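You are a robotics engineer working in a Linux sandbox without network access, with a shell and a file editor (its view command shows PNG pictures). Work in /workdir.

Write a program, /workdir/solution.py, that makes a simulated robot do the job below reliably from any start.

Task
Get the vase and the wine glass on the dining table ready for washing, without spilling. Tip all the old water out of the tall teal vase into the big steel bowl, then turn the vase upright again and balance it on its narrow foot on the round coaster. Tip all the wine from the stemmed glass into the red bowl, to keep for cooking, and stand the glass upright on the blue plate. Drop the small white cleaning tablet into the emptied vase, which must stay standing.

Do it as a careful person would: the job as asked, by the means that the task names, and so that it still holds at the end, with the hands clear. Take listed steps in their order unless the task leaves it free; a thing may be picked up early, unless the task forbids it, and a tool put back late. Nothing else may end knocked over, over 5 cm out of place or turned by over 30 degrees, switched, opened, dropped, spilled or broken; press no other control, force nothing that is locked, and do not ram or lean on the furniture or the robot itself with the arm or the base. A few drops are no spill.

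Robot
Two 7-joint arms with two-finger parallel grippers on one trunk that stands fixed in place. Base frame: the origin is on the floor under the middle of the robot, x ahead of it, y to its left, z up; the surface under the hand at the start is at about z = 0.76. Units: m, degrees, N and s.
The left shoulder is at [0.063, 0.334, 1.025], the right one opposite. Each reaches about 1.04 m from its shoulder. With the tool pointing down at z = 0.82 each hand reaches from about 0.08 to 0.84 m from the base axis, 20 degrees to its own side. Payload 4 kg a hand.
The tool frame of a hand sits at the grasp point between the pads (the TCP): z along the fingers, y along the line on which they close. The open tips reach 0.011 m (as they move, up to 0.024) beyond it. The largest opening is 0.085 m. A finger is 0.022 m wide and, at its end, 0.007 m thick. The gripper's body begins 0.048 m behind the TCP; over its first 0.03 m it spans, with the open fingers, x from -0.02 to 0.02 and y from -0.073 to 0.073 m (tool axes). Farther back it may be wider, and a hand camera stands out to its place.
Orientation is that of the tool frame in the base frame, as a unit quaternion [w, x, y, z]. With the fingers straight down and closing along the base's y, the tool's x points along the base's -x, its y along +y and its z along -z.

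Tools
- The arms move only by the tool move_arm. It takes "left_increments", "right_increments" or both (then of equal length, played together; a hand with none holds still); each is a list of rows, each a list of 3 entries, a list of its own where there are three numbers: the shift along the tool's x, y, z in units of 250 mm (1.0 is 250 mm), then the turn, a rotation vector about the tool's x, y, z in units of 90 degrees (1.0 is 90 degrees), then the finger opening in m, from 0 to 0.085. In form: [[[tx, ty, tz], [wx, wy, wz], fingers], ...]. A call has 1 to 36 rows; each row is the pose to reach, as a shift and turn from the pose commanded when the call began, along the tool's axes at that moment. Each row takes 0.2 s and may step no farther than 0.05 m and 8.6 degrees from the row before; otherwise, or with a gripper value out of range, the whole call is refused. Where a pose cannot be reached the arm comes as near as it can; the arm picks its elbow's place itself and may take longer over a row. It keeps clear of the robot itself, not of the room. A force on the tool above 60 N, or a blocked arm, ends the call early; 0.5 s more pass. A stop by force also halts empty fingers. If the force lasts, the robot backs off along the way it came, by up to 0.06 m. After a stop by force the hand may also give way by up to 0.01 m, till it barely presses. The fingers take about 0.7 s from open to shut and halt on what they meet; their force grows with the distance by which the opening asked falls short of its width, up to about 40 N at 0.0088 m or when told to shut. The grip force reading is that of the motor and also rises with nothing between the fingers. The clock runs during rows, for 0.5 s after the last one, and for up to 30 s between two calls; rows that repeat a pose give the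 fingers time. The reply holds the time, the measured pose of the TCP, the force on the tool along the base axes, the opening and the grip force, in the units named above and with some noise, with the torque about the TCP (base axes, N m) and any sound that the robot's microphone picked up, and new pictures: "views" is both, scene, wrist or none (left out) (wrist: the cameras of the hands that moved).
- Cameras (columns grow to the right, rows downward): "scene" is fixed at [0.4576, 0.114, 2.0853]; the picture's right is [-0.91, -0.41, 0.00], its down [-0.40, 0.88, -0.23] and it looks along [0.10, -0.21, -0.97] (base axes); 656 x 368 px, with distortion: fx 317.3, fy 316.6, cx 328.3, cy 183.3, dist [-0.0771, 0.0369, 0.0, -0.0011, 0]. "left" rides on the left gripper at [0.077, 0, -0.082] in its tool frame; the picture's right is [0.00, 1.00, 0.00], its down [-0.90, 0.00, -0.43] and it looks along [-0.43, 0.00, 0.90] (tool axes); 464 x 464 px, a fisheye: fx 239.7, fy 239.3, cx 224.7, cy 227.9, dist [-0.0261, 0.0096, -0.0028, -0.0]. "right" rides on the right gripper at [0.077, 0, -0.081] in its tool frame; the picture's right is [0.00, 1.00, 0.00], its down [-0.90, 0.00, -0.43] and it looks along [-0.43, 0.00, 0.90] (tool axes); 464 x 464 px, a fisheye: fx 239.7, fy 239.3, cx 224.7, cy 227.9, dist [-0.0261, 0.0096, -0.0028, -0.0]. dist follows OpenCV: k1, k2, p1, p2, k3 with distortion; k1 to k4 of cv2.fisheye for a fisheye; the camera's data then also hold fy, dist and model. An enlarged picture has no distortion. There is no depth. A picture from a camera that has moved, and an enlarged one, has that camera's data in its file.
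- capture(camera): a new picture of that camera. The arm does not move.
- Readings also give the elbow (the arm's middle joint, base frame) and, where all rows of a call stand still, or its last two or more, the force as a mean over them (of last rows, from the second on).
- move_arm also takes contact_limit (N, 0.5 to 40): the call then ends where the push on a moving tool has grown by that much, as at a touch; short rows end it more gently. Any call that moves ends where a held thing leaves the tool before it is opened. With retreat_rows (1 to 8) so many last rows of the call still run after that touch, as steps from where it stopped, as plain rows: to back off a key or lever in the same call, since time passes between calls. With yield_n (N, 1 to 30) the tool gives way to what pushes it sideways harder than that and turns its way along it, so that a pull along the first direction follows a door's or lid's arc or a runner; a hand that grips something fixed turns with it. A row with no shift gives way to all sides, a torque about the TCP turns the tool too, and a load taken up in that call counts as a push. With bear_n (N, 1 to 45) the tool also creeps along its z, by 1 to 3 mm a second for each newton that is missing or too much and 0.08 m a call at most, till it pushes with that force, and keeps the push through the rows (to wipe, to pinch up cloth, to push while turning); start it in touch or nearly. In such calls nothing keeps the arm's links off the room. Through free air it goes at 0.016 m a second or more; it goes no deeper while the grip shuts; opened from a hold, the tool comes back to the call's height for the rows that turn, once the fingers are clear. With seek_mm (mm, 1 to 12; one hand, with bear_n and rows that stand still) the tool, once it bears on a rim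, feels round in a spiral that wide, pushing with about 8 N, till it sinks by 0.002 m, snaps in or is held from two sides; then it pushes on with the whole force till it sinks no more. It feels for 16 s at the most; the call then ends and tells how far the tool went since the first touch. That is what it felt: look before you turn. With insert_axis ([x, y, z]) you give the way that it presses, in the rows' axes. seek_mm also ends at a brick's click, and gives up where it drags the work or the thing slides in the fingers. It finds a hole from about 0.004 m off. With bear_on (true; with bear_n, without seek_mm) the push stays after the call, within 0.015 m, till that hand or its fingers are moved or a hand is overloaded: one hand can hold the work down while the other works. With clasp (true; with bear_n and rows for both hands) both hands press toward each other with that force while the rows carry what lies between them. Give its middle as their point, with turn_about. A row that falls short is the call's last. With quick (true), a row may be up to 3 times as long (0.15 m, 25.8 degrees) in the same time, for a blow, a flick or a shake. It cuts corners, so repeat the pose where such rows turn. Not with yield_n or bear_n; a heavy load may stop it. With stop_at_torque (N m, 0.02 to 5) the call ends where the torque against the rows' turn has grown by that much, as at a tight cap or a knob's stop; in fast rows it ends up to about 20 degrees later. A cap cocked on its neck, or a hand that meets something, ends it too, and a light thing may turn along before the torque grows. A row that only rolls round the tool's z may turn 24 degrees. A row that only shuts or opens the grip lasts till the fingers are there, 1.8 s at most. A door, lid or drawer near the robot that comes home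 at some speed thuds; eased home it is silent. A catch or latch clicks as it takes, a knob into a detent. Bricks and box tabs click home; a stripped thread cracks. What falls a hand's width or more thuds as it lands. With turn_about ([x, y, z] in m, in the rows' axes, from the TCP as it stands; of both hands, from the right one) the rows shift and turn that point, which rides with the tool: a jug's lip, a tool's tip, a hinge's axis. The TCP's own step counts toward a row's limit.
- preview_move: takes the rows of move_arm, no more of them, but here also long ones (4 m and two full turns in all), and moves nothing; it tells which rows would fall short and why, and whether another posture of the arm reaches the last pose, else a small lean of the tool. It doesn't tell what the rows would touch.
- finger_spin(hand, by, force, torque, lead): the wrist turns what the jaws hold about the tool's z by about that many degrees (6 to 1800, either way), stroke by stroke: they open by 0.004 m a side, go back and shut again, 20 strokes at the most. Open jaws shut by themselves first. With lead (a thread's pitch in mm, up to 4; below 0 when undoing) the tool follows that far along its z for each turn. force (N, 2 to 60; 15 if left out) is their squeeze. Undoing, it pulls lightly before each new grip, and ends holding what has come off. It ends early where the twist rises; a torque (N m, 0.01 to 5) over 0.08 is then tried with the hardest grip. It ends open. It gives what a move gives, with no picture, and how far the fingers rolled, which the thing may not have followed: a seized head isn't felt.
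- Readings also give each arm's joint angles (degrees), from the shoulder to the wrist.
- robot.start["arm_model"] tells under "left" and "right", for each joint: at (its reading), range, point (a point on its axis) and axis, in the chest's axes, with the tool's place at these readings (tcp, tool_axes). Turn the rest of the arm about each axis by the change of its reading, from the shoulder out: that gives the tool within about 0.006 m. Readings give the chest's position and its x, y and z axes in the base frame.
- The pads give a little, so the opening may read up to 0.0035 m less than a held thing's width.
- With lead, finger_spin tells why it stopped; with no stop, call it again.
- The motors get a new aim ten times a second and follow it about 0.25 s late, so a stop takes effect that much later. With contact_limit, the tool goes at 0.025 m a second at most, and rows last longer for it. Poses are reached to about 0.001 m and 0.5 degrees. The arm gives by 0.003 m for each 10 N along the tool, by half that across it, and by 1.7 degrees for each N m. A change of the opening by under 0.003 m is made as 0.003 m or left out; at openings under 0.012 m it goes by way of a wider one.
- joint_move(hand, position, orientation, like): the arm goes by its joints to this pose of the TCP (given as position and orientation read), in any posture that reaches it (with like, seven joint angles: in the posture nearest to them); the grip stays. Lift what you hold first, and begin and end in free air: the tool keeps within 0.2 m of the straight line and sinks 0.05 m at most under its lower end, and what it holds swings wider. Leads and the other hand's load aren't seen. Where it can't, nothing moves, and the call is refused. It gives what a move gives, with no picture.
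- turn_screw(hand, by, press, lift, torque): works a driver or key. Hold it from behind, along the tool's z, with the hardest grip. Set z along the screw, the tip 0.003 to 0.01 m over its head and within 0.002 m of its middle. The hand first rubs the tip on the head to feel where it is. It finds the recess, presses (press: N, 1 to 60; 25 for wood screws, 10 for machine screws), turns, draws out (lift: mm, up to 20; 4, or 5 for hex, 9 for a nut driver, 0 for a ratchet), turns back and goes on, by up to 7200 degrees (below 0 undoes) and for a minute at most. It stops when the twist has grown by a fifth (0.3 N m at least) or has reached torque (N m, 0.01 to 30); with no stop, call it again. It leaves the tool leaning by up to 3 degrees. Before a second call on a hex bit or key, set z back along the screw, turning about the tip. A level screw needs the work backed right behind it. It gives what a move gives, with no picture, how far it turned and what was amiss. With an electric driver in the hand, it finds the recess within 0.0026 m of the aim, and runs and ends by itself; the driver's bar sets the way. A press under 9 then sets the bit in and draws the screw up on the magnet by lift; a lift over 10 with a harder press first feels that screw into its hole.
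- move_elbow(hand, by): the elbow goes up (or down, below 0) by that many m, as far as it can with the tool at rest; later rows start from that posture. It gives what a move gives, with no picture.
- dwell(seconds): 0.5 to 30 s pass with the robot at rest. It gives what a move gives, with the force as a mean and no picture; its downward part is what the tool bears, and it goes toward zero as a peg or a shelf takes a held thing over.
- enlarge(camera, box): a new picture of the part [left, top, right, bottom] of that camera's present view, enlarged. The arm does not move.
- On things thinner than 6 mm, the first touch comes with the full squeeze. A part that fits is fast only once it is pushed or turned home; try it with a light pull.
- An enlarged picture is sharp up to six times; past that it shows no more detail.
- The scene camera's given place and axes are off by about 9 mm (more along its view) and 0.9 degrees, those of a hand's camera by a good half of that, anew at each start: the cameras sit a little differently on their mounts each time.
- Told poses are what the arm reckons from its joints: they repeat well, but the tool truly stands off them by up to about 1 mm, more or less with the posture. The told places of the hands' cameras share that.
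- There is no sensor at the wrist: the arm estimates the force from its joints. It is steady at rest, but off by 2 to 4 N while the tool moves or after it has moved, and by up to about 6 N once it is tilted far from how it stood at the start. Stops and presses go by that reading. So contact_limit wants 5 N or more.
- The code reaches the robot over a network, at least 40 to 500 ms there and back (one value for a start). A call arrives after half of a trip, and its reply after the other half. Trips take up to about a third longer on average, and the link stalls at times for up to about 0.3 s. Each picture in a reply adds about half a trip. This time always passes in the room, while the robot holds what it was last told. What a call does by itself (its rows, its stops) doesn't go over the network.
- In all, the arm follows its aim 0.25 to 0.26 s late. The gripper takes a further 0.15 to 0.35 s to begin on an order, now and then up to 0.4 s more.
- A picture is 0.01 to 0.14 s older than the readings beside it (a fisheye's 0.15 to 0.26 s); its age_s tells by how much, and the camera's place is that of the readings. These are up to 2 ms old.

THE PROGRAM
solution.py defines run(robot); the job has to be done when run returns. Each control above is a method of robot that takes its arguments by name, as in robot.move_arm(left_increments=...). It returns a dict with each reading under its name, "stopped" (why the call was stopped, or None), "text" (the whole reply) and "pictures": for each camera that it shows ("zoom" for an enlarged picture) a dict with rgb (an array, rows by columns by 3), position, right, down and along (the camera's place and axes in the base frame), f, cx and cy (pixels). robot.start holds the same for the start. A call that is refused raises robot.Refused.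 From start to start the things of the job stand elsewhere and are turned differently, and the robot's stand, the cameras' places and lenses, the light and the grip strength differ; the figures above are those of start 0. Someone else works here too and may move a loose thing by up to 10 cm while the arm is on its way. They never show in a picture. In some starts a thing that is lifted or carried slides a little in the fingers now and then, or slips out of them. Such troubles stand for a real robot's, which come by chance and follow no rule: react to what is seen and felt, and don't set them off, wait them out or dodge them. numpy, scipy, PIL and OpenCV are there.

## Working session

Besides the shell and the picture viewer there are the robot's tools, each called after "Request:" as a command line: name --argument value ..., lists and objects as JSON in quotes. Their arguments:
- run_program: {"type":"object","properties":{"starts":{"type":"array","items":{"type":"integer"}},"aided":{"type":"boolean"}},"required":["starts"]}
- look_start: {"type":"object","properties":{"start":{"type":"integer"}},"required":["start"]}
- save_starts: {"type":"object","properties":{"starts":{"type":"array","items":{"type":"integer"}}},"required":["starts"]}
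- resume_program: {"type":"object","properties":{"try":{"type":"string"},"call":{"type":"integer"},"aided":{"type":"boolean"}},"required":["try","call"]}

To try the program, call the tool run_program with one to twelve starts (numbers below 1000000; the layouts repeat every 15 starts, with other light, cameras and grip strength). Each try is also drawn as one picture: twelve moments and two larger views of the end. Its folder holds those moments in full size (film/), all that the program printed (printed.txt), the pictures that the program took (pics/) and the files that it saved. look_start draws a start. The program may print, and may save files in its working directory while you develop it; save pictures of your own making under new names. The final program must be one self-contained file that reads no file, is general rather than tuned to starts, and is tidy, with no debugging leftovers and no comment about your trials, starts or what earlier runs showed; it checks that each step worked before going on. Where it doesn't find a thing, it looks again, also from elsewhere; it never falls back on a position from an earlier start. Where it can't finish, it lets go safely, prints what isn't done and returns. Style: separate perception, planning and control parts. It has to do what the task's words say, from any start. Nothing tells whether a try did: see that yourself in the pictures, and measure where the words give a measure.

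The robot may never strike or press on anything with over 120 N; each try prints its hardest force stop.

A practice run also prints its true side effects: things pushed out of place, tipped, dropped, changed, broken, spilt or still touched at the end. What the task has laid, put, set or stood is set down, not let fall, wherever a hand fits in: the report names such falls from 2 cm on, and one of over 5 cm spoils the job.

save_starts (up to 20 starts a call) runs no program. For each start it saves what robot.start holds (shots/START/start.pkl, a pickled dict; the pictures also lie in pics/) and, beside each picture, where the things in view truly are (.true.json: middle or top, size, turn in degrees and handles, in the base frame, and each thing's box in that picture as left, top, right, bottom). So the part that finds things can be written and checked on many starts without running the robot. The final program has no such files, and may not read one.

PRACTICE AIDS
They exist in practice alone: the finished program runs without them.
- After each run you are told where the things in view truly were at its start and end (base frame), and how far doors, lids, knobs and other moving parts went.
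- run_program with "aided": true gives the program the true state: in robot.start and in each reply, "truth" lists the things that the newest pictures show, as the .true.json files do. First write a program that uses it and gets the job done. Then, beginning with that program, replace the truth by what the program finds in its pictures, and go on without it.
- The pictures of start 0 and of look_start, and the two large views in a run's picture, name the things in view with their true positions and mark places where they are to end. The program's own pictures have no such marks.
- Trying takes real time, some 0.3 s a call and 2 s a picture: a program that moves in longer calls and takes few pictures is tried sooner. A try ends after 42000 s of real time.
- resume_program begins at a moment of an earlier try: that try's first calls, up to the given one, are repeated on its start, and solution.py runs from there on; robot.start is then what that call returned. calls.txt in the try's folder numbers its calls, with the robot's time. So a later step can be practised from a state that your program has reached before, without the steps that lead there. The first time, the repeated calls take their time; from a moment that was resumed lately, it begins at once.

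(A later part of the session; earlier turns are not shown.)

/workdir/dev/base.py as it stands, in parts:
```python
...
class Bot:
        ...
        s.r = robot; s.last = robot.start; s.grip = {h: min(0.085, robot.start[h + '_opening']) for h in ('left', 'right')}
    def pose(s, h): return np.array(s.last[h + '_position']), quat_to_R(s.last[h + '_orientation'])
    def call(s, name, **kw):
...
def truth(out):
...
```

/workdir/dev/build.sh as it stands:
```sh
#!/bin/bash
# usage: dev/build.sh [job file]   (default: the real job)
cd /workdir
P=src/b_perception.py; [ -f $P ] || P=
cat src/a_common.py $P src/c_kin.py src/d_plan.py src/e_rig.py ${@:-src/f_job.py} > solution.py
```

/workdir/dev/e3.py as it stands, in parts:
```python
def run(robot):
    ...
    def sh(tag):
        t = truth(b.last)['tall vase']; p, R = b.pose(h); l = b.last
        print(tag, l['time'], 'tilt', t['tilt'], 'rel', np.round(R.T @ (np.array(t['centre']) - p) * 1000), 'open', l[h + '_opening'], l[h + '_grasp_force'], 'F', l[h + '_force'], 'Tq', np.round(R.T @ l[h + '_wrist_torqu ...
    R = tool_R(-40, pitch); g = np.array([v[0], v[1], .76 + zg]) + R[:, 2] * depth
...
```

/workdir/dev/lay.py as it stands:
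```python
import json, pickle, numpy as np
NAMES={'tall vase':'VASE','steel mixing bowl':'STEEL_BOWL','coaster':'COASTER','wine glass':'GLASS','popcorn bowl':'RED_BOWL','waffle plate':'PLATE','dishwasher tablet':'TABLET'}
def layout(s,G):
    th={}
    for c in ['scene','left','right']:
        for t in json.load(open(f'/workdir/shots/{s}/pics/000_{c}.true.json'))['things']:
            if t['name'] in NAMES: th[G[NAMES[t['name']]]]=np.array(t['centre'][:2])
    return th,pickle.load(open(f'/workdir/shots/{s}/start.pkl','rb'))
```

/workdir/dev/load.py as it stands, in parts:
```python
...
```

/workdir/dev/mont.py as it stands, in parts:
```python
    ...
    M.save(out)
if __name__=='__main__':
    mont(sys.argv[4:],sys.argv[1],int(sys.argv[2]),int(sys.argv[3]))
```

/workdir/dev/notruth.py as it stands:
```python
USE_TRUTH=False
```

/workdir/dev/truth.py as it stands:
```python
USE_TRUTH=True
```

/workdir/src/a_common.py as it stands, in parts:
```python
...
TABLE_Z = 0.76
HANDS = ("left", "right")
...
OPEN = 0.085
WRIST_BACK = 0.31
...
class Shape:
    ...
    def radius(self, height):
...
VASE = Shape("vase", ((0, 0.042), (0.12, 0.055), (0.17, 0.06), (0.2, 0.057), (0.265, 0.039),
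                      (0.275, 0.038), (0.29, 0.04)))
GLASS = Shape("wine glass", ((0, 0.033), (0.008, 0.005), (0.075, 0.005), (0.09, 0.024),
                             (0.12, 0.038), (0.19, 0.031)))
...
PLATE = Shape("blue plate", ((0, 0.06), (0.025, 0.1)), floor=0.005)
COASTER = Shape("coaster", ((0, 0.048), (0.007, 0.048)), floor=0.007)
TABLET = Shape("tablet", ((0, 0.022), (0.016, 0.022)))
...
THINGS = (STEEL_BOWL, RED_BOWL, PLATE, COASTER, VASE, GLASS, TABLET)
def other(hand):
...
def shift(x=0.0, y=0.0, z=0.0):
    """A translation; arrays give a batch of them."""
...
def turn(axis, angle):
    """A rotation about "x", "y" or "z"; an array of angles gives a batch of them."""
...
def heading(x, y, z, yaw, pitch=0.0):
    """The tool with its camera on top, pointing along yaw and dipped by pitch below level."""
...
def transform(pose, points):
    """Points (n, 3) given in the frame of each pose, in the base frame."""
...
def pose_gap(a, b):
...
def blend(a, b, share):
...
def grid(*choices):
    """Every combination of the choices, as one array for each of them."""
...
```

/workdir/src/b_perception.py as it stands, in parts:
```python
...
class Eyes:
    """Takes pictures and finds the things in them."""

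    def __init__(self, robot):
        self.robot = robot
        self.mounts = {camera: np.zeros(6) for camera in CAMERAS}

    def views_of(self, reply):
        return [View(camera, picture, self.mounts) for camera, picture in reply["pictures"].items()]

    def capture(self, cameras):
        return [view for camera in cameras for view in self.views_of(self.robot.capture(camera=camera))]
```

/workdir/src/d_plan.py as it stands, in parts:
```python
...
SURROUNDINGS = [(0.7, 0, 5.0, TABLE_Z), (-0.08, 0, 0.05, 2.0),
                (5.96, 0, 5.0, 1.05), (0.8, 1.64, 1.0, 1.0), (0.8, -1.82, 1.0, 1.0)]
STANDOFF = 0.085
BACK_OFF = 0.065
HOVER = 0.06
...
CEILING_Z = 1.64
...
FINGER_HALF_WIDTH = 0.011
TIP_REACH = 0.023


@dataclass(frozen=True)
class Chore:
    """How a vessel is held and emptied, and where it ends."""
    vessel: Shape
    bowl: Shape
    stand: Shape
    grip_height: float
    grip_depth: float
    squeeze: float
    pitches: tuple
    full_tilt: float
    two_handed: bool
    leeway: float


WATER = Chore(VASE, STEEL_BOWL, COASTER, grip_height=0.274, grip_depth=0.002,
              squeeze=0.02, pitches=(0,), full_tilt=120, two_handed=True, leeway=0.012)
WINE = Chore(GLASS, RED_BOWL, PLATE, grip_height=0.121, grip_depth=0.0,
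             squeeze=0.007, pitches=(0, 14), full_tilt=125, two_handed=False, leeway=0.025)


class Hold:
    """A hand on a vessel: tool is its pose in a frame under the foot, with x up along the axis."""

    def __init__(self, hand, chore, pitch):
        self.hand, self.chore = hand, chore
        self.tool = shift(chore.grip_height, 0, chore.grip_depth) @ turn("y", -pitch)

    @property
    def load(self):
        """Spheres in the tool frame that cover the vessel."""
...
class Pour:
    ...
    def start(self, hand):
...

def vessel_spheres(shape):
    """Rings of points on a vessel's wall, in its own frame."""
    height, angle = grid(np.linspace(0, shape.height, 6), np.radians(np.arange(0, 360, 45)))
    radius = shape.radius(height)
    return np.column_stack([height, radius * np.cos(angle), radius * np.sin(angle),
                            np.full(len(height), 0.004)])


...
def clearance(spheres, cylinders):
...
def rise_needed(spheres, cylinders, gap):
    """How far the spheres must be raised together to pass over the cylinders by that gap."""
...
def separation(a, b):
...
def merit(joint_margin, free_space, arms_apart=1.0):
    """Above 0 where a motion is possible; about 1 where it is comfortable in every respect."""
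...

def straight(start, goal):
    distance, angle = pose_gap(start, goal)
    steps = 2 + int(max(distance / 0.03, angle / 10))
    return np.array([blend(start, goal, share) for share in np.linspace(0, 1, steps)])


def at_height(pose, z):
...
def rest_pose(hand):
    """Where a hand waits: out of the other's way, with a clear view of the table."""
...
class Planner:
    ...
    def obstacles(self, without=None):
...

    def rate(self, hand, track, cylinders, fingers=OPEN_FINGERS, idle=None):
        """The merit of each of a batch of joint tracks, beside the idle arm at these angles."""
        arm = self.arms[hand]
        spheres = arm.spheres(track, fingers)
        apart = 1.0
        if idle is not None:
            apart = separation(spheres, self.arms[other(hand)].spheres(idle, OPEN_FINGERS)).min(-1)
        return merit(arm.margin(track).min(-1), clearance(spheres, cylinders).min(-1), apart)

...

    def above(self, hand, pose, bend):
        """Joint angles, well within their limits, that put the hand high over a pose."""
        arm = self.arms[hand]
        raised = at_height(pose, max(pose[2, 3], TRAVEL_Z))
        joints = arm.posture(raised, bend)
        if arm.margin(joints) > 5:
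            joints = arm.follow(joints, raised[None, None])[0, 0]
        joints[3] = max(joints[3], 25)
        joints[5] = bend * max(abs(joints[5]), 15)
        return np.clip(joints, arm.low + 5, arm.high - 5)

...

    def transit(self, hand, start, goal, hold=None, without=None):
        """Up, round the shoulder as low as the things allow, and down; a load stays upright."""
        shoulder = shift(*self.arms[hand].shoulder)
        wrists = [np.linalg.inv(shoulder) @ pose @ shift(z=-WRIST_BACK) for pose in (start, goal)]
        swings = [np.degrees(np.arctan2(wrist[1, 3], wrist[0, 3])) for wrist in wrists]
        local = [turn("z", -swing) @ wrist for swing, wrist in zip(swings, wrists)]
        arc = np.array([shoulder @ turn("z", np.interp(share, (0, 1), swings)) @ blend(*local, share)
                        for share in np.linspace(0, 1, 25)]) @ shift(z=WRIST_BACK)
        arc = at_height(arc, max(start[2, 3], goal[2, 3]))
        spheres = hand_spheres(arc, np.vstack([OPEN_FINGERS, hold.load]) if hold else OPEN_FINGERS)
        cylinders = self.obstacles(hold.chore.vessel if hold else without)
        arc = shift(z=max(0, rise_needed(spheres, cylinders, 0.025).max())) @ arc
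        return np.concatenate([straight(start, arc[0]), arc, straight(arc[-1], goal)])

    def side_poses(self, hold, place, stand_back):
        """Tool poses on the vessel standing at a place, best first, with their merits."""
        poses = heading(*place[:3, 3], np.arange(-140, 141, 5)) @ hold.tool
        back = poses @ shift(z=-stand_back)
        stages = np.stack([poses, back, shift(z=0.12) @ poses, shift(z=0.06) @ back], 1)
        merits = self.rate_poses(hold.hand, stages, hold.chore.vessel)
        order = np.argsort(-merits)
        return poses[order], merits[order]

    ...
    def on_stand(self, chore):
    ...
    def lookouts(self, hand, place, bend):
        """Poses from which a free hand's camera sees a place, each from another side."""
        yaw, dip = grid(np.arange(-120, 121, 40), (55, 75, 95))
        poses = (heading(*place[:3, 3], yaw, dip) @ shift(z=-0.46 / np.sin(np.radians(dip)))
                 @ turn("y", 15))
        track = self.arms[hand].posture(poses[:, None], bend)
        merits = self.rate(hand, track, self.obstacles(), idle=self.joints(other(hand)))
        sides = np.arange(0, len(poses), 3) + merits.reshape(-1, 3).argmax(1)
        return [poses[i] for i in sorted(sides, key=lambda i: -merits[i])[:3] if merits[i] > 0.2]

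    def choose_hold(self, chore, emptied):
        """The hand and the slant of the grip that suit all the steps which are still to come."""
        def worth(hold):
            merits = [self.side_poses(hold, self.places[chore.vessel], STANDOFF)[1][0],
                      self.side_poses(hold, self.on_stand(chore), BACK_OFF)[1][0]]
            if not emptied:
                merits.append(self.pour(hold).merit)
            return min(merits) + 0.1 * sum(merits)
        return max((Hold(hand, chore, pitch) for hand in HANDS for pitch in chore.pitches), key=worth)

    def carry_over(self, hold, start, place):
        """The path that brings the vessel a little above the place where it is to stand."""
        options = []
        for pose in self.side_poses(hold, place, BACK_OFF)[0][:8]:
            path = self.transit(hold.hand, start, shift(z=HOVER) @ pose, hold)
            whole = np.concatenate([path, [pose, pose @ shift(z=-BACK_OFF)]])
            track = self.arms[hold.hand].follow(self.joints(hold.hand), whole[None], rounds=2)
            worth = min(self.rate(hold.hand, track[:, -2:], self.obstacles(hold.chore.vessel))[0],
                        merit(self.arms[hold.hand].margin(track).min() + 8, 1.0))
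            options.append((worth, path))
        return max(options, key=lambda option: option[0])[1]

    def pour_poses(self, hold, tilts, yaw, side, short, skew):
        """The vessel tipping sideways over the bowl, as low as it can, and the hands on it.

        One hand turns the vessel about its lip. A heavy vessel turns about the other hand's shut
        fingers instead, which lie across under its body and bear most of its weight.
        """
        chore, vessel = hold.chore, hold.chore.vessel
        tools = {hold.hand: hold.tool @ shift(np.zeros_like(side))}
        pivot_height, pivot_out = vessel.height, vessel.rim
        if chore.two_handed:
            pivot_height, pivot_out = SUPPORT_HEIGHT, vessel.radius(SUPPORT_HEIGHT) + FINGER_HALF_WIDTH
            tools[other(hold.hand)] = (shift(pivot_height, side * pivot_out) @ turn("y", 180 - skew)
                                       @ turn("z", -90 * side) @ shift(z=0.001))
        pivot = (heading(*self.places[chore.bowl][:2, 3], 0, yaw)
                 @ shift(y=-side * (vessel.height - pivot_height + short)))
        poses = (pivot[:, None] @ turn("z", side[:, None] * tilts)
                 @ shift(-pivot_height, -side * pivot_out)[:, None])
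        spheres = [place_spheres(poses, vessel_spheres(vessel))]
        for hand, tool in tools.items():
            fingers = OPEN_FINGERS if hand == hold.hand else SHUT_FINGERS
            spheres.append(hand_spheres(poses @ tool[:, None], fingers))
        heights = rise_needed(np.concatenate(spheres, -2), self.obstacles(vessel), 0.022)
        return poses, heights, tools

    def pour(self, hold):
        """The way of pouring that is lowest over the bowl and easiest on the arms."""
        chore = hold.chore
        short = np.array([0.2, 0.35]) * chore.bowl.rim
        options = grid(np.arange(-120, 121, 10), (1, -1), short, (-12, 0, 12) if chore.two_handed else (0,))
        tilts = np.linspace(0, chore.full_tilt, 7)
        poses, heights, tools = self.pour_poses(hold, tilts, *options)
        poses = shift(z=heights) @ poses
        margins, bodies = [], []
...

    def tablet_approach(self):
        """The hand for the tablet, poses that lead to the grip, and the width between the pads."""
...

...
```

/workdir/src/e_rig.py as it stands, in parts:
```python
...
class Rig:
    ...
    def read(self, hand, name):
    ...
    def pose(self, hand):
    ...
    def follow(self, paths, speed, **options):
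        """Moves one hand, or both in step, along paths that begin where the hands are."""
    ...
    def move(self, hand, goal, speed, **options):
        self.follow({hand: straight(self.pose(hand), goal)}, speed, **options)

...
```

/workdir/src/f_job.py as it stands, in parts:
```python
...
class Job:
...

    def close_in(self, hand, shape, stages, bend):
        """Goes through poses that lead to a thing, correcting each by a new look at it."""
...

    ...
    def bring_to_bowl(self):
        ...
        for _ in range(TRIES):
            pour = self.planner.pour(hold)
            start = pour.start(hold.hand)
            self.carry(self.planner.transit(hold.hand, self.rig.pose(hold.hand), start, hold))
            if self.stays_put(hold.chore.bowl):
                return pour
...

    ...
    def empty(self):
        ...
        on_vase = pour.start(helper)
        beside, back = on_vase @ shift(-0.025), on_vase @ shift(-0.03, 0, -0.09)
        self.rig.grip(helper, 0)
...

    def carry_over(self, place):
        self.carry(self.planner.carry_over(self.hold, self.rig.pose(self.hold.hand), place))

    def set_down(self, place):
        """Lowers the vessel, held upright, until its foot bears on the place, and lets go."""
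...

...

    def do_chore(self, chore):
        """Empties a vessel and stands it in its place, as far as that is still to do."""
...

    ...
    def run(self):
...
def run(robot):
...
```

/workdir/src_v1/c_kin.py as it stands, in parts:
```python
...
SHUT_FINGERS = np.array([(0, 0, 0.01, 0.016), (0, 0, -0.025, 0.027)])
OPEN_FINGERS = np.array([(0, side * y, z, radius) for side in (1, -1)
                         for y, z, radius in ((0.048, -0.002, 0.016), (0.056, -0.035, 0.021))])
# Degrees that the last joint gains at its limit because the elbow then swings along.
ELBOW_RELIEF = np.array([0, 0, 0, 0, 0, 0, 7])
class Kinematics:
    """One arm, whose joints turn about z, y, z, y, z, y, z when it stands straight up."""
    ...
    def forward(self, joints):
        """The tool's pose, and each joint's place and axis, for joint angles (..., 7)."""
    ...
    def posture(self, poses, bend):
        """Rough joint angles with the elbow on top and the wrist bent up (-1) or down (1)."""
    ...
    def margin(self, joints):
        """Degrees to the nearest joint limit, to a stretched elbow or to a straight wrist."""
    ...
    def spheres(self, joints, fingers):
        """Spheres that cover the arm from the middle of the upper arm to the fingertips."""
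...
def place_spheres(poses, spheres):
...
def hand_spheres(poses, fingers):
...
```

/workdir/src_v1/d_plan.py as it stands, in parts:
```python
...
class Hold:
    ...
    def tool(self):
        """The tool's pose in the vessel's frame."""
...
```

```bash
cd /workdir && cat > dev/mock.py <<'E'
"""Kinematic mock: python3 dev/mock.py first last [mode]; mode 0 = real layouts, 1 = things jittered, 2 = + moved on the way"""
exec(open('/workdir/dev/load.py').read())
exec(compile(open('/workdir/src/f_job.py').read(),'/workdir/src/f_job.py','exec'))
import traceback
def free(P,sh,xy,gap=.02):
    if not(.35<xy[0]<.92 and -.62<xy[1]<.42): return False
    return all(np.linalg.norm(P[o][:2,3]-xy)>o.widest+sh.widest+gap for o in P if o is not sh)
class Mock:
    class Refused(Exception): pass
    def __init__(s,seed,mode):
        th,st=layout(seed%20,globals()); s.rng=np.random.default_rng(seed)
        s.P={k:shift(*v,TABLE_Z) for k,v in th.items()}; s.P[TABLET]=s.P[TABLET]@turn('z',s.rng.uniform(0,180))
        if mode:
            for sh in s.P: s.jitter(sh,.05)
        s.move_at=s.rng.uniform(10,200,3) if mode>1 else []
        s.arms={h:Kinematics(st,h) for h in HANDS}; s.q={h:np.array(st[h+'_joint angles'],float) for h in HANDS}
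        s.op={h:OPEN for h in HANDS}; s.held={}; s.t=0; s.worst={}; s.notes=[]; s.pics=0; s.calls=0; s.twist=0; s.falls={}
        s.start=dict(st); s.start.update(s.reply()); s.start['pictures']={}
    def jitter(s,sh,r):
        for _ in range(50):
            a=s.rng.uniform(0,7); d=s.rng.uniform(r/2,r)*np.array([np.cos(a),np.sin(a)])
            if free(s.P,sh,s.P[sh][:2,3]+d): s.P[sh]=shift(*d)@s.P[sh]; return True
    def reply(s):
        r={'stopped':None,'time':s.t}; s.calls+=1
        for h in HANDS:
            T=s.arms[h].forward(s.q[h])[0]
            r.update({h+'_position':T[:3,3],h+'_orientation':np.roll(Rotation.from_matrix(T[:3,:3]).as_quat(),1),h+'_joint angles':s.q[h],h+'_opening':s.op[h],h+'_grasp_force':20. if h in s.held else 0,h+'_force':np.array([0,0,-9. if h in s.held and s.held[h][0] is VASE else 0]),h+'_wrist_torque':np.zeros(3)})
            if h in s.held and s.held[h][0] is VASE:
                l=np.linalg.inv(s.P[VASE])@s.arms[other(h)].forward(s.q[other(h)])[0]
                r[h+'_wrist_torque']=T[:3,2]*max(0,VASE.radius(l[2,3])+.011-np.hypot(*l[:2,3]))*70
        return r
    def where(s): return '>'.join(f.name for f in traceback.extract_stack() if f.name in vars(Job) and f.name not in('run','attempt','do_chore'))
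    def note(s,key,v,w):
        if v<s.worst.get(key,(9,))[0]: s.worst[key]=(round(float(v),3),w,round(s.t))
    def step(s,w):
        sp={}
        for h in HANDS:
            T=s.arms[h].forward(s.q[h])[0]; o=s.op[h]/2
            tip=.011+.013*(1-(s.op[h]/OPEN)**2)
            fing=np.array([(x,sg*(o+y),z,r) for sg in(1,-1) for x in(-.007,.007) for y,z,r in((.004,tip-.004,.004),(.005,tip-.02,.005),(.012,tip-.045,.01))])
            sp[h]=s.arms[h].spheres(s.q[h],fing)
            if h in s.held: s.P[s.held[h][0]]=T@s.held[h][1]
            s.note('ceil',CEILING_Z+.04-(sp[h][:,2]+sp[h][:,3]).max(),w)
            s.note('room',clearance(sp[h][:-12],np.array(SURROUNDINGS[:2]+[(1.08,0,.11,1.04)]+SURROUNDINGS[3:])),w)
        s.note('arms',separation(sp['left'],sp['right']),w)
        held={v[0]:h for h,v in s.held.items()}
        def dist(sh,pts):
            l=transform(np.linalg.inv(s.P[sh]),pts[:,:3]); hh=np.linspace(0,sh.height,30); r=np.hypot(l[:,0],l[:,1])
            d=np.hypot(np.maximum(r[:,None]-sh.radius(hh),0),l[:,2:3]-hh).min(1); return (d-pts[:,3]).min()
        for sh in s.P:
            for h in HANDS:
                if held.get(sh)==h: continue
                target=('close_in' in w or 'let_go' in w or 'empty' in w or 'pick' in w or 'tablet' in w) and sh in(VASE,GLASS,TABLET)
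                s.note('thing',dist(sh,sp[h][:-12] if target else sp[h]),w+' '+h+' '+sh.name)
            for v in held:
                if v is not sh and v is not TABLET and not('set_down' in w and sh in(COASTER,PLATE)):
                    s.note('load',dist(sh,place_spheres(s.P[v]@heading(0,0,0,0),vessel_spheres(v))),w+' '+v.name+' '+sh.name)
        for ch in (WATER,WINE):
            T=s.P[ch.vessel]; tilt=np.degrees(np.arccos(np.clip(T[2,2],-1,1)))
            if 65<tilt:
                dn=np.array([0,0,-1.])+T[:3,2]*T[2,2]; lip=(T@shift(z=ch.vessel.height))[:3,3]+dn/np.linalg.norm(dn)*ch.vessel.rim
                s.falls.setdefault(ch.vessel.name,[]).append((tilt,lip[2]-TABLE_Z-ch.bowl.height,np.linalg.norm(lip[:2]-s.P[ch.bowl][:2,3])))
        for i,t in enumerate(s.move_at):
            if s.t>t:
                s.move_at[i]=1e9; sh=THINGS[s.rng.integers(7)]
                if sh not in held and free(s.P,sh,s.P[sh][:2,3],0) and 'tip_out' not in w:
                    old=s.P[sh]; s.jitter(sh,.1)
                    if min(dist(sh,sp[h]) for h in HANDS)<.05: s.P[sh]=old
                    else: s.notes.append(f'moved {sh.name} in {w}')
    def move_arm(s,left_increments=None,right_increments=None,contact_limit=None,**k):
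        rows={h:r for h,r in zip(HANDS,(left_increments,right_increments)) if r}; w=s.where()
        T0={h:s.arms[h].forward(s.q[h])[0] for h in rows}; n=len(next(iter(rows.values()))); assert 1<=n<=36
        G={}
        for h,r in rows.items():
            G[h]=[T0[h]]
            for t,v,f in r:
                D=shift(*np.array(t)*.25); D[:3,:3]=Rotation.from_rotvec(np.array(v)*90,degrees=True).as_matrix(); G[h].append(T0[h]@D)
                d,a=pose_gap(G[h][-2],G[h][-1]); assert d<=.05 and a<=8.6 and 0<=f<=OPEN,(d,a,f,w)
        stop=None
        for i in range(n):
            dt=.2; short=False
            for h in rows:
                A=s.arms[h]; q=A.follow(s.q[h],G[h][i+1][None,None],6)[0,0]
                if (np.minimum(q-A.low,A.high-q)+ELBOW_RELIEF).min()<0 or pose_gap(A.forward(q)[0],G[h][i+1])[0]>.003:
                    s.notes.append(f'SHORT {h} {w} {q.round()}'); short=True
                else: s.q[h]=q
                if contact_limit: dt=max(dt,pose_gap(G[h][i],G[h][i+1])[0]/.025)
                f=rows[h][i][2]; T=G[h][i+1]
                if h not in s.held:
                    s.op[h]=f
                    for sh,hh,wd in ((VASE,.274,.078),(GLASS,.121,.074),(TABLET,.026,.026)):
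                        if np.linalg.norm((s.P[sh]@shift(z=hh)-T)[:3,3])<.022 and sh not in [v[0] for v in s.held.values()]:
                            if sh is TABLET and abs(T[:3,1]@s.P[sh][:3,0])>.7: wd=.036
                            if f<wd: s.held[h]=(sh,np.linalg.inv(T)@s.P[sh],wd); s.op[h]=wd
                elif f>s.held[h][2]:
                    sh=s.held.pop(h)[0]; s.op[h]=f
                    if sh is TABLET: s.notes.append(f'tablet off {np.linalg.norm((s.P[sh]-s.P[VASE])[:2,3]):.3f}'); del s.P[sh]
            s.t+=dt; s.step(w)
            for h in rows:
                if contact_limit and h in s.held and s.held[h][0] is not TABLET:
                    T=s.P[s.held[h][0]]; fl=max([0]+[o.floor for o in (COASTER,PLATE) if np.linalg.norm((s.P[o]-T)[:2,3])<.05])
                    if T[2,3]<TABLE_Z+fl: stop='force'
            if short or stop: break
        s.t+=.9; r=s.reply(); r['stopped']=stop; return r
    def joint_move(s,hand,position,orientation,like):
        A=s.arms[hand]; tr=np.linspace(s.q[hand],like,15); p=A.forward(tr)[0][:,:3,3]; w=s.where()
        line=np.linspace(p[0],p[-1],50)
        if np.linalg.norm(p[:,None]-line,axis=-1).min(1).max()>.2 or p[:,2].min()<min(p[0,2],p[-1,2])-.05: raise s.Refused('no way')
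        assert (np.minimum(tr[-1]-A.low,A.high-tr[-1])+ELBOW_RELIEF).min()>=0,(tr[-1],w)
        for q in tr: s.q[hand]=q; s.t+=(1.5+abs(tr[-1]-tr[0]).max()/22)/15; s.step(w)
        return s.reply()
    def dwell(s,seconds): s.t+=seconds+.3; return s.reply()
class MockEyes:
    def __init__(s,robot): s.robot=robot
    def views_of(s,r): return []
    def capture(s,c): s.robot.pics+=len(c); s.robot.t+=.4*len(c); return []
    def calibrate(s,v): pass
    def find(s,shape,views,places,*a,**k):
        T=s.robot.P.get(shape)
        return T if T is None or shape is TABLET else shift(*T[:3,3])
    def track(s,shape,views,guess,*a,**k): return guess
    def sees_tablet_in(s,*a): return TABLET not in s.robot.P
Eyes=MockEyes
if __name__=='__main__':
    mode=int(sys.argv[3]) if len(sys.argv)>3 else 0
    for seed in range(int(sys.argv[1]),int(sys.argv[2])):
        m=Mock(seed,mode); t0=time.time()
        try: run(m)
        except Exception: traceback.print_exc()
        fl={k:np.array(v) for k,v in m.falls.items()}
        print(seed,f't {m.t:.0f} calls {m.calls} pics {m.pics} cpu {time.time()-t0:.0f}',*[f"{k[:4]} tilt {v[:,0].max():.0f} h {v[v[:,0]<100,1].max():.2f}/{v[:,1].min():.2f} off {v[:,2].max():.3f}" for k,v in fl.items()],{k:v for k,v in m.worst.items() if v[0]<.012},m.notes,flush=True)
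E
export OMP_NUM_THREADS=1 OPENBLAS_NUM_THREADS=1; (python3 dev/mock.py 0 8 > /tmp/a.txt 2>&1 & python3 dev/mock.py 8 15 > /tmp/b.txt 2>&1; wait); cat /tmp/a.txt /tmp/b.txt | cut -c1-600 | head -70
```

```text
Traceback (most recent call last):
  File "/workdir/dev/mock.py", line 128, in <module>
    try: run(m)
         ~~~^^^
  File "/workdir/src/f_job.py", line 309, in run
    Job(robot).run()
    ~~~~~~~~~~~~~~^^
  File "/workdir/src/f_job.py", line 302, in run
    self.attempt(self.do_tablet)
    ~~~~~~~~~~~~^^^^^^^^^^^^^^^^
  File "/workdir/src/f_job.py", line 291, in attempt
    return step(*arguments)
  File "/workdir/src/f_job.py", line 260, in do_tablet
    self.rig.grip(hand, self.rig.fingers[hand] + 0.02)
    ~~~~~~~~~~~~~^^^^^^^^^^^^^^^^^^^^^^^^^^^^^^^^^^^^^
  File "/workdir/src/e_rig.py", line 107, in grip
    self.send({hand: [np.eye(4)] * 3})
    ~~~~~~~~~^^^^^^^^^^^^^^^^^^^^^^^^^
  File "/workdir/src/e_rig.py", line 70, in send
    self.call("move_arm", **options)
    ~~~~~~~~~^^^^^^^^^^^^^^^^^^^^^^^
  File "/workdir/src/e_rig.py", line 54, in call
    self.readings = getattr(self.robot, name)(**arguments)
                    ~~~~~~~~~~~~~~~~~~~~~~~~~^^^^^^^^^^^^^
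  File "/workdir/dev/mock.py", line 92, in move_arm
    if np.linalg.norm((s.P[sh]@shift(z=hh)-T)[:3,3])<.022 and sh not in [v[0] for v in s.held.values()]:
                       ~~~^^^^
KeyError: Shape(name='tablet', outline=((0, 0.022), (0.016, 0.022)), floor=0.0)
0 t 313 calls 86 pics 59 cpu 4 vase tilt 120 h 0.11/0.06 off 0.054 wine tilt 125 h 0.10/0.06 off 0.021 {'room': (0.003, 'empty>travel', 71), 'thing': (-0.036, 'empty>tip_out right vase', 221)} ['tablet off 0.002']
Traceback (most recent call last):
  File "/workdir/dev/mock.py", line 128, in <module>
    try: run(m)
         ~~~^^^
  File "/workdir/src/f_job.py", line 309, in run
    Job(robot).run()
    ~~~~~~~~~~~~~~^^
  File "/workdir/src/f_job.py", line 302, in run
    self.attempt(self.do_tablet)
    ~~~~~~~~~~~~^^^^^^^^^^^^^^^^
  File "/workdir/src/f_job.py", line 291, in attempt
    return step(*arguments)
  File "/workdir/src/f_job.py", line 260, in do_tablet
    self.rig.grip(hand, self.rig.fingers[hand] + 0.02)
    ~~~~~~~~~~~~~^^^^^^^^^^^^^^^^^^^^^^^^^^^^^^^^^^^^^
  File "/workdir/src/e_rig.py", line 107, in grip
    self.send({hand: [np.eye(4)] * 3})
    ~~~~~~~~~^^^^^^^^^^^^^^^^^^^^^^^^^
  File "/workdir/src/e_rig.py", line 70, in send
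    self.call("move_arm", **options)
    ~~~~~~~~~^^^^^^^^^^^^^^^^^^^^^^^
  File "/workdir/src/e_rig.py", line 54, in call
    self.readings = getattr(self.robot, name)(**arguments)
                    ~~~~~~~~~~~~~~~~~~~~~~~~~^^^^^^^^^^^^^
  File "/workdir/dev/mock.py", line 92, in move_arm
    if np.linalg.norm((s.P[sh]@shift(z=hh)-T)[:3,3])<.022 and sh not in [v[0] for v in s.held.values()]:
                       ~~~^^^^
KeyError: Shape(name='tablet', outline=((0, 0.022), (0.016, 0.022)), floor=0.0)
1 t 296 calls 83 pics 59 cpu 4 vase tilt 120 h 0.12/0.09 off 0.053 wine tilt 125 h 0.10/0.06 off 0.021 {'thing': (-0.004, 'empty>tip_out right vase', 207)} ['tablet off 0.002']
Traceback (most recent call last):
  File "/workdir/dev/mock.py", line 128, in <module>
    try: run(m)
         ~~~^^^
  File "/workdir/src/f_job.py", line 309, in run
    Job(robot).run()
    ~~~~~~~~~~~~~~^^
  File "/workdir/src/f_job.py", line 302, in run
    self.attempt(self.do_tablet)
    ~~~~~~~~~~~~^^^^^^^^^^^^^^^^
  File "/workdir/src/f_job.py", line 291, in attempt
    return step(*arguments)
```

```bash
cd /workdir && sed -i 's/if np.linalg.norm((s.P\[sh\]@shift(z=hh)-T)/if sh in s.P and np.linalg.norm((s.P[sh]@shift(z=hh)-T)/' dev/mock.py && cat > dev/mk.sh <<'E'
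#!/bin/bash
export OMP_NUM_THREADS=1 OPENBLAS_NUM_THREADS=1; cd /workdir; m=$(( ($1+$2)/2 ))
(python3 dev/mock.py $1 $m $3 > /tmp/a.txt 2>&1 & python3 dev/mock.py $m $2 $3 > /tmp/b.txt 2>&1; wait); cat /tmp/a.txt /tmp/b.txt | sed "s/'tablet off 0.00.'//" | cut -c1-${W:-420}
E
chmod +x dev/mk.sh; dev/mk.sh 0 15 | head -40
```

```text
0 t 330 calls 92 pics 63 cpu 4 vase tilt 120 h 0.11/0.06 off 0.054 wine tilt 125 h 0.10/0.06 off 0.021 {'room': (0.003, 'empty>travel', 71), 'thing': (-0.036, 'empty>tip_out right vase', 221)} []
1 t 314 calls 89 pics 63 cpu 4 vase tilt 120 h 0.12/0.09 off 0.053 wine tilt 125 h 0.10/0.06 off 0.021 {'thing': (-0.004, 'empty>tip_out right vase', 207)} []
Starting this step again: the right hand fell short by 0.107 m and 29 degrees
Starting this step again: the right hand fell short by 0.126 m and 33 degrees
Starting this step again: the right hand fell short by 0.126 m and 33 degrees
Starting this step again: the right hand fell short by 0.126 m and 33 degrees
Starting this step again: the right hand fell short by 0.126 m and 33 degrees
2 t 516 calls 151 pics 96 cpu 8 vase tilt 120 h 0.10/0.06 off 0.054 {'room': (0.003, 'empty>travel', 79), 'thing': (0.005, 'put_on_stand>set_down>let_go right vase', 150)} ['SHORT right empty>bring_to_bowl>carry [ -54.   20.  -12.  106.  141. -118.  -35.]', 'SHORT right empty>bring_to_bowl>carry [ -48.   19.  -10.  107.  139. -117.  -36.]', 'SHORT right empty>bring_to_bowl>carry [ -48.   19.  -10.  107.  139. -117.  
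3 t 317 calls 91 pics 63 cpu 4 vase tilt 120 h 0.08/0.06 off 0.072 wine tilt 125 h 0.10/0.06 off 0.021 {'thing': (-0.003, 'empty>lay_fingers_on right vase', 88)} []
4 t 325 calls 90 pics 63 cpu 4 vase tilt 120 h 0.09/0.06 off 0.053 wine tilt 125 h 0.10/0.06 off 0.021 {'thing': (0.005, 'put_on_stand>set_down>let_go right vase', 153)} []
5 t 312 calls 89 pics 63 cpu 4 vase tilt 120 h 0.10/0.06 off 0.054 wine tilt 125 h 0.10/0.06 off 0.021 {'room': (0.005, 'empty>travel', 78), 'thing': (0.005, 'put_on_stand>set_down>let_go right vase', 149)} []
6 t 330 calls 92 pics 63 cpu 4 vase tilt 120 h 0.09/0.06 off 0.072 wine tilt 125 h 0.10/0.06 off 0.021 {'thing': (0.005, 'put_on_stand>set_down>let_go right vase', 152)} []
7 t 308 calls 88 pics 63 cpu 4 vase tilt 120 h 0.10/0.06 off 0.054 wine tilt 125 h 0.10/0.06 off 0.021 {'room': (0.003, 'empty>travel', 72), 'thing': (0.005, 'put_on_stand>set_down>let_go right vase', 142)} []
Starting this step again: the right hand fell short by 0.253 m and 84 degrees
8 t 403 calls 109 pics 74 cpu 5 vase tilt 120 h 0.11/0.06 off 0.074 wine tilt 125 h 0.10/0.06 off 0.021 {'room': (0.003, 'empty>travel', 76), 'thing': (0.005, 'put_on_stand>set_down>let_go right vase', 147)} ['SHORT right empty>bring_to_bowl>carry [  34.   41.   23.  100. -177. -116.   17.]', ]
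9 t 314 calls 89 pics 63 cpu 4 vase tilt 120 h 0.11/0.06 off 0.055 wine tilt 125 h 0.10/0.06 off 0.021 {'room': (0.003, 'empty>travel', 71), 'thing': (-0.015, 'empty>tip_out right vase', 204)} []
10 t 317 calls 89 pics 63 cpu 4 vase tilt 120 h 0.11/0.06 off 0.072 wine tilt 125 h 0.11/0.06 off 0.021 {'room': (0.003, 'empty>travel', 71), 'thing': (0.005, 'put_on_stand>set_down>let_go right vase', 146)} []
Starting this step again: the right hand fell short by 0.162 m and 91 degrees
11 t 395 calls 109 pics 74 cpu 5 vase tilt 120 h 0.08/0.06 off 0.072 wine tilt 125 h 0.10/0.06 off 0.021 {'thing': (0.005, 'put_on_stand>set_down>let_go right vase', 155)} ['SHORT right empty>bring_to_bowl>carry [  49.   20.   16.   96. -130. -118.   51.]', ]
12 t 317 calls 90 pics 63 cpu 4 vase tilt 120 h 0.20/0.06 off 0.053 wine tilt 125 h 0.10/0.06 off 0.021 {'thing': (-0.014, 'empty>tip_out right vase', 208)} []
13 t 310 calls 89 pics 63 cpu 4 vase tilt 120 h 0.24/0.06 off 0.072 wine tilt 125 h 0.10/0.06 off 0.021 {'thing': (0.005, 'put_on_stand>set_down>let_go left vase', 142)} []
14 t 328 calls 90 pics 63 cpu 4 vase tilt 120 h 0.10/0.06 off 0.054 wine tilt 125 h 0.10/0.06 off 0.021 {'room': (0.003, 'empty>travel', 72), 'thing': (0.005, 'put_on_stand>set_down>let_go right vase', 150)} []
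```

```bash
cd /workdir && python3 - <<'E'
p='src/d_plan.py'; s=open(p).read()
i=s.index('@dataclass\nclass Pour'); j=s.index('def vessel_spheres')
s=s[:i]+'''@dataclass
class Pour:
    """A vessel's poses at a series of tilts, and the hands' poses in the vessel's frame."""
    tilts: np.ndarray
    vessel: np.ndarray
    tools: dict

    def start(self, hand):
        return self.vessel[0] @ self.tools[hand]

    def tilt_at(self, hand, pose):
        return self.tilts[np.argmin([pose_gap(pose, step)[1] for step in self.vessel @ self.tools[hand]])]

    def paths(self, first, last):
        """The hands' paths from one tilt to another."""
        i, j = (np.argmin(abs(self.tilts - tilt)) for tilt in (first, last))
        steps = np.linspace(i, j, max(2, abs(i - j) + 1)).round().astype(int)
        return {hand: self.vessel[steps] @ tool for hand, tool in self.tools.items()}


@dataclass
class Carry:
    """A loaded hand's path, the joint angles at its end, and its merit with what is to follow."""
    path: np.ndarray
    joints: np.ndarray
    merit: float


'''+s[j:]
i=s.index('    def rate(self'); j=s.index('    def above(')
s=s[:i]+'''    def rate(self, hand, track, without, fingers=OPEN_FINGERS, parts=slice(None)):
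        """The merit of each of a batch of joint tracks, while the other arm is at rest."""
        arm, idle = self.arms[hand], self.arms[other(hand)]
        spheres = arm.spheres(track, fingers)
        apart = separation(spheres, idle.spheres(idle.posture(rest_pose(other(hand)), 1), OPEN_FINGERS))
        room = clearance(spheres[..., parts, :], self.obstacles(without))
        return merit(arm.margin(track).min(-1), room.min(-1), apart.min(-1))

    def rate_poses(self, hand, poses, without, bend=-1, fingers=OPEN_FINGERS):
        return self.rate(hand, self.arms[hand].posture(poses, bend), without, fingers)

'''+s[j:]
i=s.index('    def transit('); j=s.index('    def side_poses(')
s=s[:i]+'''    def carries(self, hold, joints, goals):
        """For each goal, the best way there: up, round the shoulder over the things, and down."""
        arm, vessel = self.arms[hold.hand], hold.chore.vessel
        start, shoulder = arm.forward(joints)[0], shift(*arm.shoulder)
        bulge, lift = grid((0, 0.08, 0.16, -0.08), (0, 0.08, 0.16))
        shares = np.linspace(0, 1, 21)
        bulges = shift(np.outer(bulge, np.sin(np.pi * shares)))
        arcs = []
        for goal in goals:
            wrists = np.linalg.inv(shoulder) @ [start, goal] @ shift(z=-WRIST_BACK)
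            swings = np.degrees(np.arctan2(wrists[:, 1, 3], wrists[:, 0, 3]))
            local = [blend(*turn("z", -swings) @ wrists, share) for share in shares]
            arc = shoulder @ turn("z", np.linspace(*swings, len(shares))) @ bulges @ local
            arcs.append(at_height(arc @ shift(z=WRIST_BACK), max(start[2, 3], goal[2, 3])))
        spheres = hand_spheres(np.array(arcs), np.vstack([OPEN_FINGERS, hold.load]))
        rise = np.maximum(0, rise_needed(spheres, self.obstacles(vessel), 0.03).max(-1)) + lift
        arcs = shift(z=rise)[:, :, None] @ arcs
        paths = np.array([[np.concatenate([straight(start, arc[0], 5), arc, straight(arc[-1], goal, 5)])
                           for arc in variants] for goal, variants in zip(goals, arcs)])
        tracks = arm.follow(joints, np.concatenate(paths), rounds=2).reshape(*paths.shape[:3], 7)
        merits = self.rate(hold.hand, tracks, vessel, parts=LINKS) - 0.3 * abs(bulge) - 0.8 * rise
        return [Carry(paths[i, j], tracks[i, j, -1], merits[i, j] + 0.3) for i, j in enumerate(merits.argmax(1))]

'''+s[j:]
s=s.replace('''        track = self.arms[hand].posture(poses[:, None], bend)
        merits = self.rate(hand, track, self.obstacles(), idle=self.joints(other(hand)))
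''','''        arm, busy = self.arms[hand], self.arms[other(hand)]
        joints = arm.posture(poses, bend)
        spheres = arm.spheres(joints, OPEN_FINGERS)
        merits = merit(arm.margin(joints), clearance(spheres, self.obstacles()),
                       separation(spheres, busy.spheres(self.joints(other(hand)), OPEN_FINGERS)) - 0.03)
''')
i=s.index('    def choose_hold('); j=s.index('    def pour_poses(')
s=s[:i]+'''    def choose_hold(self, chore, emptied):
        """The hand and the slant of the grip that suit all the steps which are still to come."""
        def worth(hold):
            grips, grip_merits = self.side_poses(hold, self.places[chore.vessel], STANDOFF)
            joints, merits = self.arms[hold.hand].posture(grips[0], -1), [grip_merits[0]]
            if not emptied:
                carry = self.pour(hold, joints)[0]
                joints, merits = carry.joints, merits + [carry.merit]
            merits.append(self.carry_over(hold, joints, self.on_stand(chore)).merit)
            return min(merits) + 0.1 * sum(merits)
        return max((Hold(hand, chore, pitch) for hand in HANDS for pitch in chore.pitches), key=worth)

    def carry_over(self, hold, joints, place):
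        """The way that brings the vessel a little above the place where it is to stand."""
        poses = self.side_poses(hold, place, BACK_OFF)[0][:SHORTLIST]
        carries = self.carries(hold, joints, shift(z=HOVER) @ poses)
        endings = np.stack([poses, poses @ shift(z=-BACK_OFF)], 1)
        tracks = self.arms[hold.hand].follow([carry.joints for carry in carries], endings)
        return best_carry(carries, self.rate(hold.hand, tracks, hold.chore.vessel))[0]

'''+s[j:]
s=s.replace('''        heights = rise_needed(np.concatenate(spheres, -2), self.obstacles(vessel), 0.022)
        return poses, heights, tools
''','''        heights = rise_needed(np.concatenate(spheres, -2), self.obstacles(vessel), 0.022)
        if chore.two_handed:
            waiting = hand_spheres(poses[:, 0] @ tools[other(hold.hand)] @ HELPER_BACK, SHUT_FINGERS)
            heights[:, 0] = np.maximum(heights[:, 0], rise_needed(waiting, self.obstacles(vessel), 0.025))
        return poses, heights, tools
''')
i=s.index('    def pour(self'); j=s.index('    def tablet_approach(')
s=s[:i]+'''    def rate_pours(self, hold, options, joints=None):
        """The merits of ways of pouring: easy on the arms, and low over the bowl."""
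        chore, tilts = hold.chore, np.linspace(0, hold.chore.full_tilt, 7)
        poses, heights, tools = self.pour_poses(hold, tilts, *options)
        poses = shift(z=heights) @ poses
        arm, paths = self.arms[hold.hand], poses @ hold.tool
        track = arm.follow(arm.posture(paths[:, 0], -1) if joints is None else joints, paths)
        if chore.two_handed:
            helper, paths = self.arms[other(hold.hand)], poses @ tools[other(hold.hand)][:, None]
            paths = np.concatenate([paths[:, :1] @ HELPER_BACK, paths], 1)
            helping = helper.follow(helper.posture(paths[:, 0], -1), paths)
            bodies = arm.spheres(track, OPEN_FINGERS), helper.spheres(helping[:, 1:], SHUT_FINGERS)
            links = np.concatenate([body[..., LINKS, :] for body in bodies], -2)
            merits = merit(np.minimum(arm.margin(track).min(1), helper.margin(helping).min(1)),
                           clearance(links, self.obstacles(chore.vessel)).min(1), separation(*bodies).min(1))
        else:
            merits = self.rate(hold.hand, track, chore.vessel, parts=LINKS)
        mouth = (poses[:, -3:] @ shift(chore.vessel.height))[..., 2, 3].mean(1)
        fall = mouth - TABLE_Z - chore.bowl.height
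        return np.where(merits > 0, merits * np.exp(-3 * (fall - 0.08) - options[2]), merits)

    def pour(self, hold, joints):
        """The best way of pouring, and the way to its beginning."""
        chore = hold.chore
        short, skews = np.array([0.2, 0.35]) * chore.bowl.rim, (-12, 0, 12) if chore.two_handed else (0,)
        options = np.array(grid(np.arange(-120, 121, 10), (1, -1), short, skews))
        options = options[:, np.argsort(-self.rate_pours(hold, options))[:SHORTLIST]]
        tilts = np.linspace(0, chore.full_tilt, 61)
        poses, heights, tools = self.pour_poses(hold, tilts, *options)
        heights = ndimage.gaussian_filter1d(ndimage.maximum_filter1d(heights, 7), 2.5, mode="nearest")
        poses = shift(z=heights) @ poses
        carries = self.carries(hold, joints, poses[:, 0] @ hold.tool)
        carry, best = best_carry(carries, self.rate_pours(hold, options, [carry.joints for carry in carries]))
        return carry, Pour(tilts, poses[best], {hand: tool[best] for hand, tool in tools.items()})

'''+s[j:]
s=s.replace('''def straight(start, goal):
    distance, angle = pose_gap(start, goal)
    steps = 2 + int(max(distance / 0.03, angle / 10))
    return''','''def best_carry(carries, sequels):
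    """The carry that is best together with the merit of its sequel, and its index."""
    merits = np.array([[carry.merit for carry in carries], sequels])
    merits = 0.8 * merits.min(0) + 0.2 * merits.mean(0)
    best = np.argmax(merits)
    return Carry(carries[best].path, carries[best].joints, merits[best]), best


def straight(start, goal, steps):
    return''').replace("TIP_REACH = 0.023\n","TIP_REACH = 0.023\nHELPER_BACK = shift(-0.03, 0, -0.08)\nSHORTLIST = 8\n")
open(p,'w').write(s)
p='src/c_kin.py'; s=open(p).read()
s=s.replace("# Degrees that the last","# Those of an arm's spheres that cover the upper arm and the forearm.\nLINKS = slice(9)\n# Degrees that the last")
open(p,'w').write(s)
p='src/e_rig.py'; s=open(p).read()
s=s.replace("straight(self.pose(hand), goal)","[self.pose(hand), goal]")
open(p,'w').write(s)
p='src/f_job.py'; s=open(p).read()
s=s.replace('''            pour = self.planner.pour(hold)
            start = pour.start(hold.hand)
            self.carry(self.planner.transit(hold.hand, self.rig.pose(hold.hand), start, hold))
''','''            carry, pour = self.planner.pour(hold, self.rig.joints(hold.hand))
            self.carry(carry.path)
''').replace("self.planner.carry_over(self.hold, self.rig.pose(self.hold.hand), place))","self.planner.carry_over(self.hold, self.rig.joints(self.hold.hand), place).path)").replace("on_vase @ shift(-0.03, 0, -0.09)","on_vase @ HELPER_BACK")
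open(p,'w').write(s)
p='dev/mock.py'; s=open(p).read()
s=s.replace("h {v[v[:,0]<100,1].max():.2f}/{v[:,1].min():.2f} off {v[:,2].max():.3f}","h {v[:,1].max():.2f}/{v[v[:,0]>80,1].max():.2f}/{v[v[:,0]>95,1].max():.2f} off {v[:,2].max():.3f}").replace("                s.note('thing',","                if not ((sh is VASE and ('lay_fingers' in w or 'tip_out' in w or w.endswith('empty'))and sh in held) or (sh in(VASE,GLASS) and ('let_go' in w or 'pick_up' in w) and np.linalg.norm(s.arms[h].forward(s.q[h])[0][:2,3]-s.P[sh][:2,3])<.03)): s.note('thing',")
open(p,'w').write(s)
E
dev/mk.sh 0 15 | head -40
```

```text
0 t 306 calls 89 pics 63 cpu 7 vase tilt 120 h 0.10/0.09/0.08 off 0.073 wine tilt 125 h 0.10/0.09/0.07 off 0.021 {} []
1 t 317 calls 91 pics 63 cpu 8 vase tilt 120 h 0.10/0.09/0.08 off 0.053 wine tilt 125 h 0.10/0.09/0.07 off 0.021 {} []
2 t 314 calls 89 pics 63 cpu 7 vase tilt 120 h 0.10/0.09/0.08 off 0.054 wine tilt 125 h 0.10/0.09/0.07 off 0.021 {} []
3 t 313 calls 91 pics 63 cpu 7 vase tilt 120 h 0.09/0.09/0.08 off 0.072 wine tilt 125 h 0.10/0.09/0.07 off 0.021 {} []
4 t 325 calls 90 pics 63 cpu 8 vase tilt 120 h 0.10/0.09/0.08 off 0.053 wine tilt 125 h 0.10/0.09/0.07 off 0.021 {} []
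5 t 311 calls 89 pics 63 cpu 7 vase tilt 120 h 0.10/0.09/0.08 off 0.054 wine tilt 125 h 0.10/0.09/0.07 off 0.021 {} []
6 t 329 calls 92 pics 63 cpu 8 vase tilt 120 h 0.09/0.09/0.08 off 0.072 wine tilt 125 h 0.10/0.09/0.07 off 0.021 {} []
7 t 309 calls 88 pics 63 cpu 7 vase tilt 120 h 0.10/0.09/0.08 off 0.053 wine tilt 125 h 0.10/0.09/0.07 off 0.021 {} []
8 t 337 calls 91 pics 63 cpu 7 vase tilt 120 h 0.09/0.09/0.08 off 0.072 wine tilt 125 h 0.10/0.09/0.07 off 0.021 {} []
9 t 306 calls 88 pics 63 cpu 7 vase tilt 120 h 0.10/0.09/0.08 off 0.053 wine tilt 125 h 0.14/0.10/0.07 off 0.021 {} []
10 t 317 calls 89 pics 63 cpu 8 vase tilt 120 h 0.12/0.10/0.08 off 0.072 wine tilt 125 h 0.12/0.09/0.07 off 0.021 {} []
11 t 333 calls 91 pics 63 cpu 8 vase tilt 120 h 0.09/0.09/0.08 off 0.072 wine tilt 125 h 0.10/0.09/0.07 off 0.021 {} []
12 t 313 calls 90 pics 63 cpu 8 vase tilt 120 h 0.20/0.15/0.09 off 0.053 wine tilt 125 h 0.10/0.09/0.07 off 0.021 {} []
13 t 321 calls 90 pics 63 cpu 8 vase tilt 120 h 0.10/0.09/0.08 off 0.053 wine tilt 125 h 0.10/0.09/0.07 off 0.021 {} []
14 t 326 calls 90 pics 63 cpu 8 vase tilt 120 h 0.10/0.09/0.08 off 0.053 wine tilt 125 h 0.10/0.09/0.07 off 0.021 {} []
```

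```bash
cd /workdir
dev/build.sh src/f_job.py dev/log.py dev/truth.py
```

```text
(no output)
```

Request:
run_program --starts '[40,12]' --aided true

```text
start 40: the program ran to its end; ended at 277 s after 148 calls; force stops 0; side effects: none; picture: runs/014_start40/film.png
truly, at the start (base frame, m): tall vase middle [0.649, 0.267, 0.905], turned 19.0 degrees; steel mixing bowl middle [0.805, -0.063, 0.822], turned 92.0 degrees; coaster middle [0.416, -0.062, 0.763], turned -146.0 degrees; wine glass middle [0.625, -0.216, 0.855], turned -177.0 degrees; popcorn bowl middle [0.826, -0.413, 0.806], turned 94.0 degrees; waffle plate middle [0.517, -0.423, 0.773], turned 123.0 degrees; dishwasher tablet middle [0.465, 0.221, 0.768], turned -119.0 degrees
truly, at the end (base frame, m): tall vase middle [0.413, -0.066, 0.912], turned 42.0 degrees; steel mixing bowl middle [0.805, -0.063, 0.822], turned 92.0 degrees; coaster middle [0.416, -0.062, 0.763], turned -146.0 degrees; wine glass middle [0.517, -0.423, 0.86], turned 157.0 degrees; popcorn bowl middle [0.826, -0.413, 0.806], turned 94.0 degrees; waffle plate middle [0.517, -0.423, 0.773], turned 123.0 degrees

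start 12: the program ran to its end; ended at 295 s after 147 calls; force stops 0; side effects: none; picture: runs/014_start12/film.png
truly, at the start (base frame, m): tall vase middle [0.363, 0.187, 0.905], turned 158.0 degrees; steel mixing bowl middle [0.711, -0.131, 0.822], turned -3.0 degrees; coaster middle [0.325, -0.055, 0.763], turned 14.0 degrees; wine glass middle [0.453, -0.167, 0.855], turned -65.0 degrees; popcorn bowl middle [0.752, -0.436, 0.806], turned 177.0 degrees; waffle plate middle [0.46, -0.356, 0.773], turned 91.0 degrees; dishwasher tablet middle [0.692, 0.287, 0.768], turned 108.0 degrees
truly, at the end (base frame, m): tall vase middle [0.327, -0.057, 0.912], turned 138.0 degrees; steel mixing bowl middle [0.711, -0.131, 0.822], turned -3.0 degrees; coaster middle [0.325, -0.055, 0.763], turned 14.0 degrees; wine glass middle [0.461, -0.355, 0.86], turned -85.0 degrees; popcorn bowl middle [0.752, -0.436, 0.806], turned 177.0 degrees; waffle plate middle [0.46, -0.356, 0.773], turned 91.0 degrees
```

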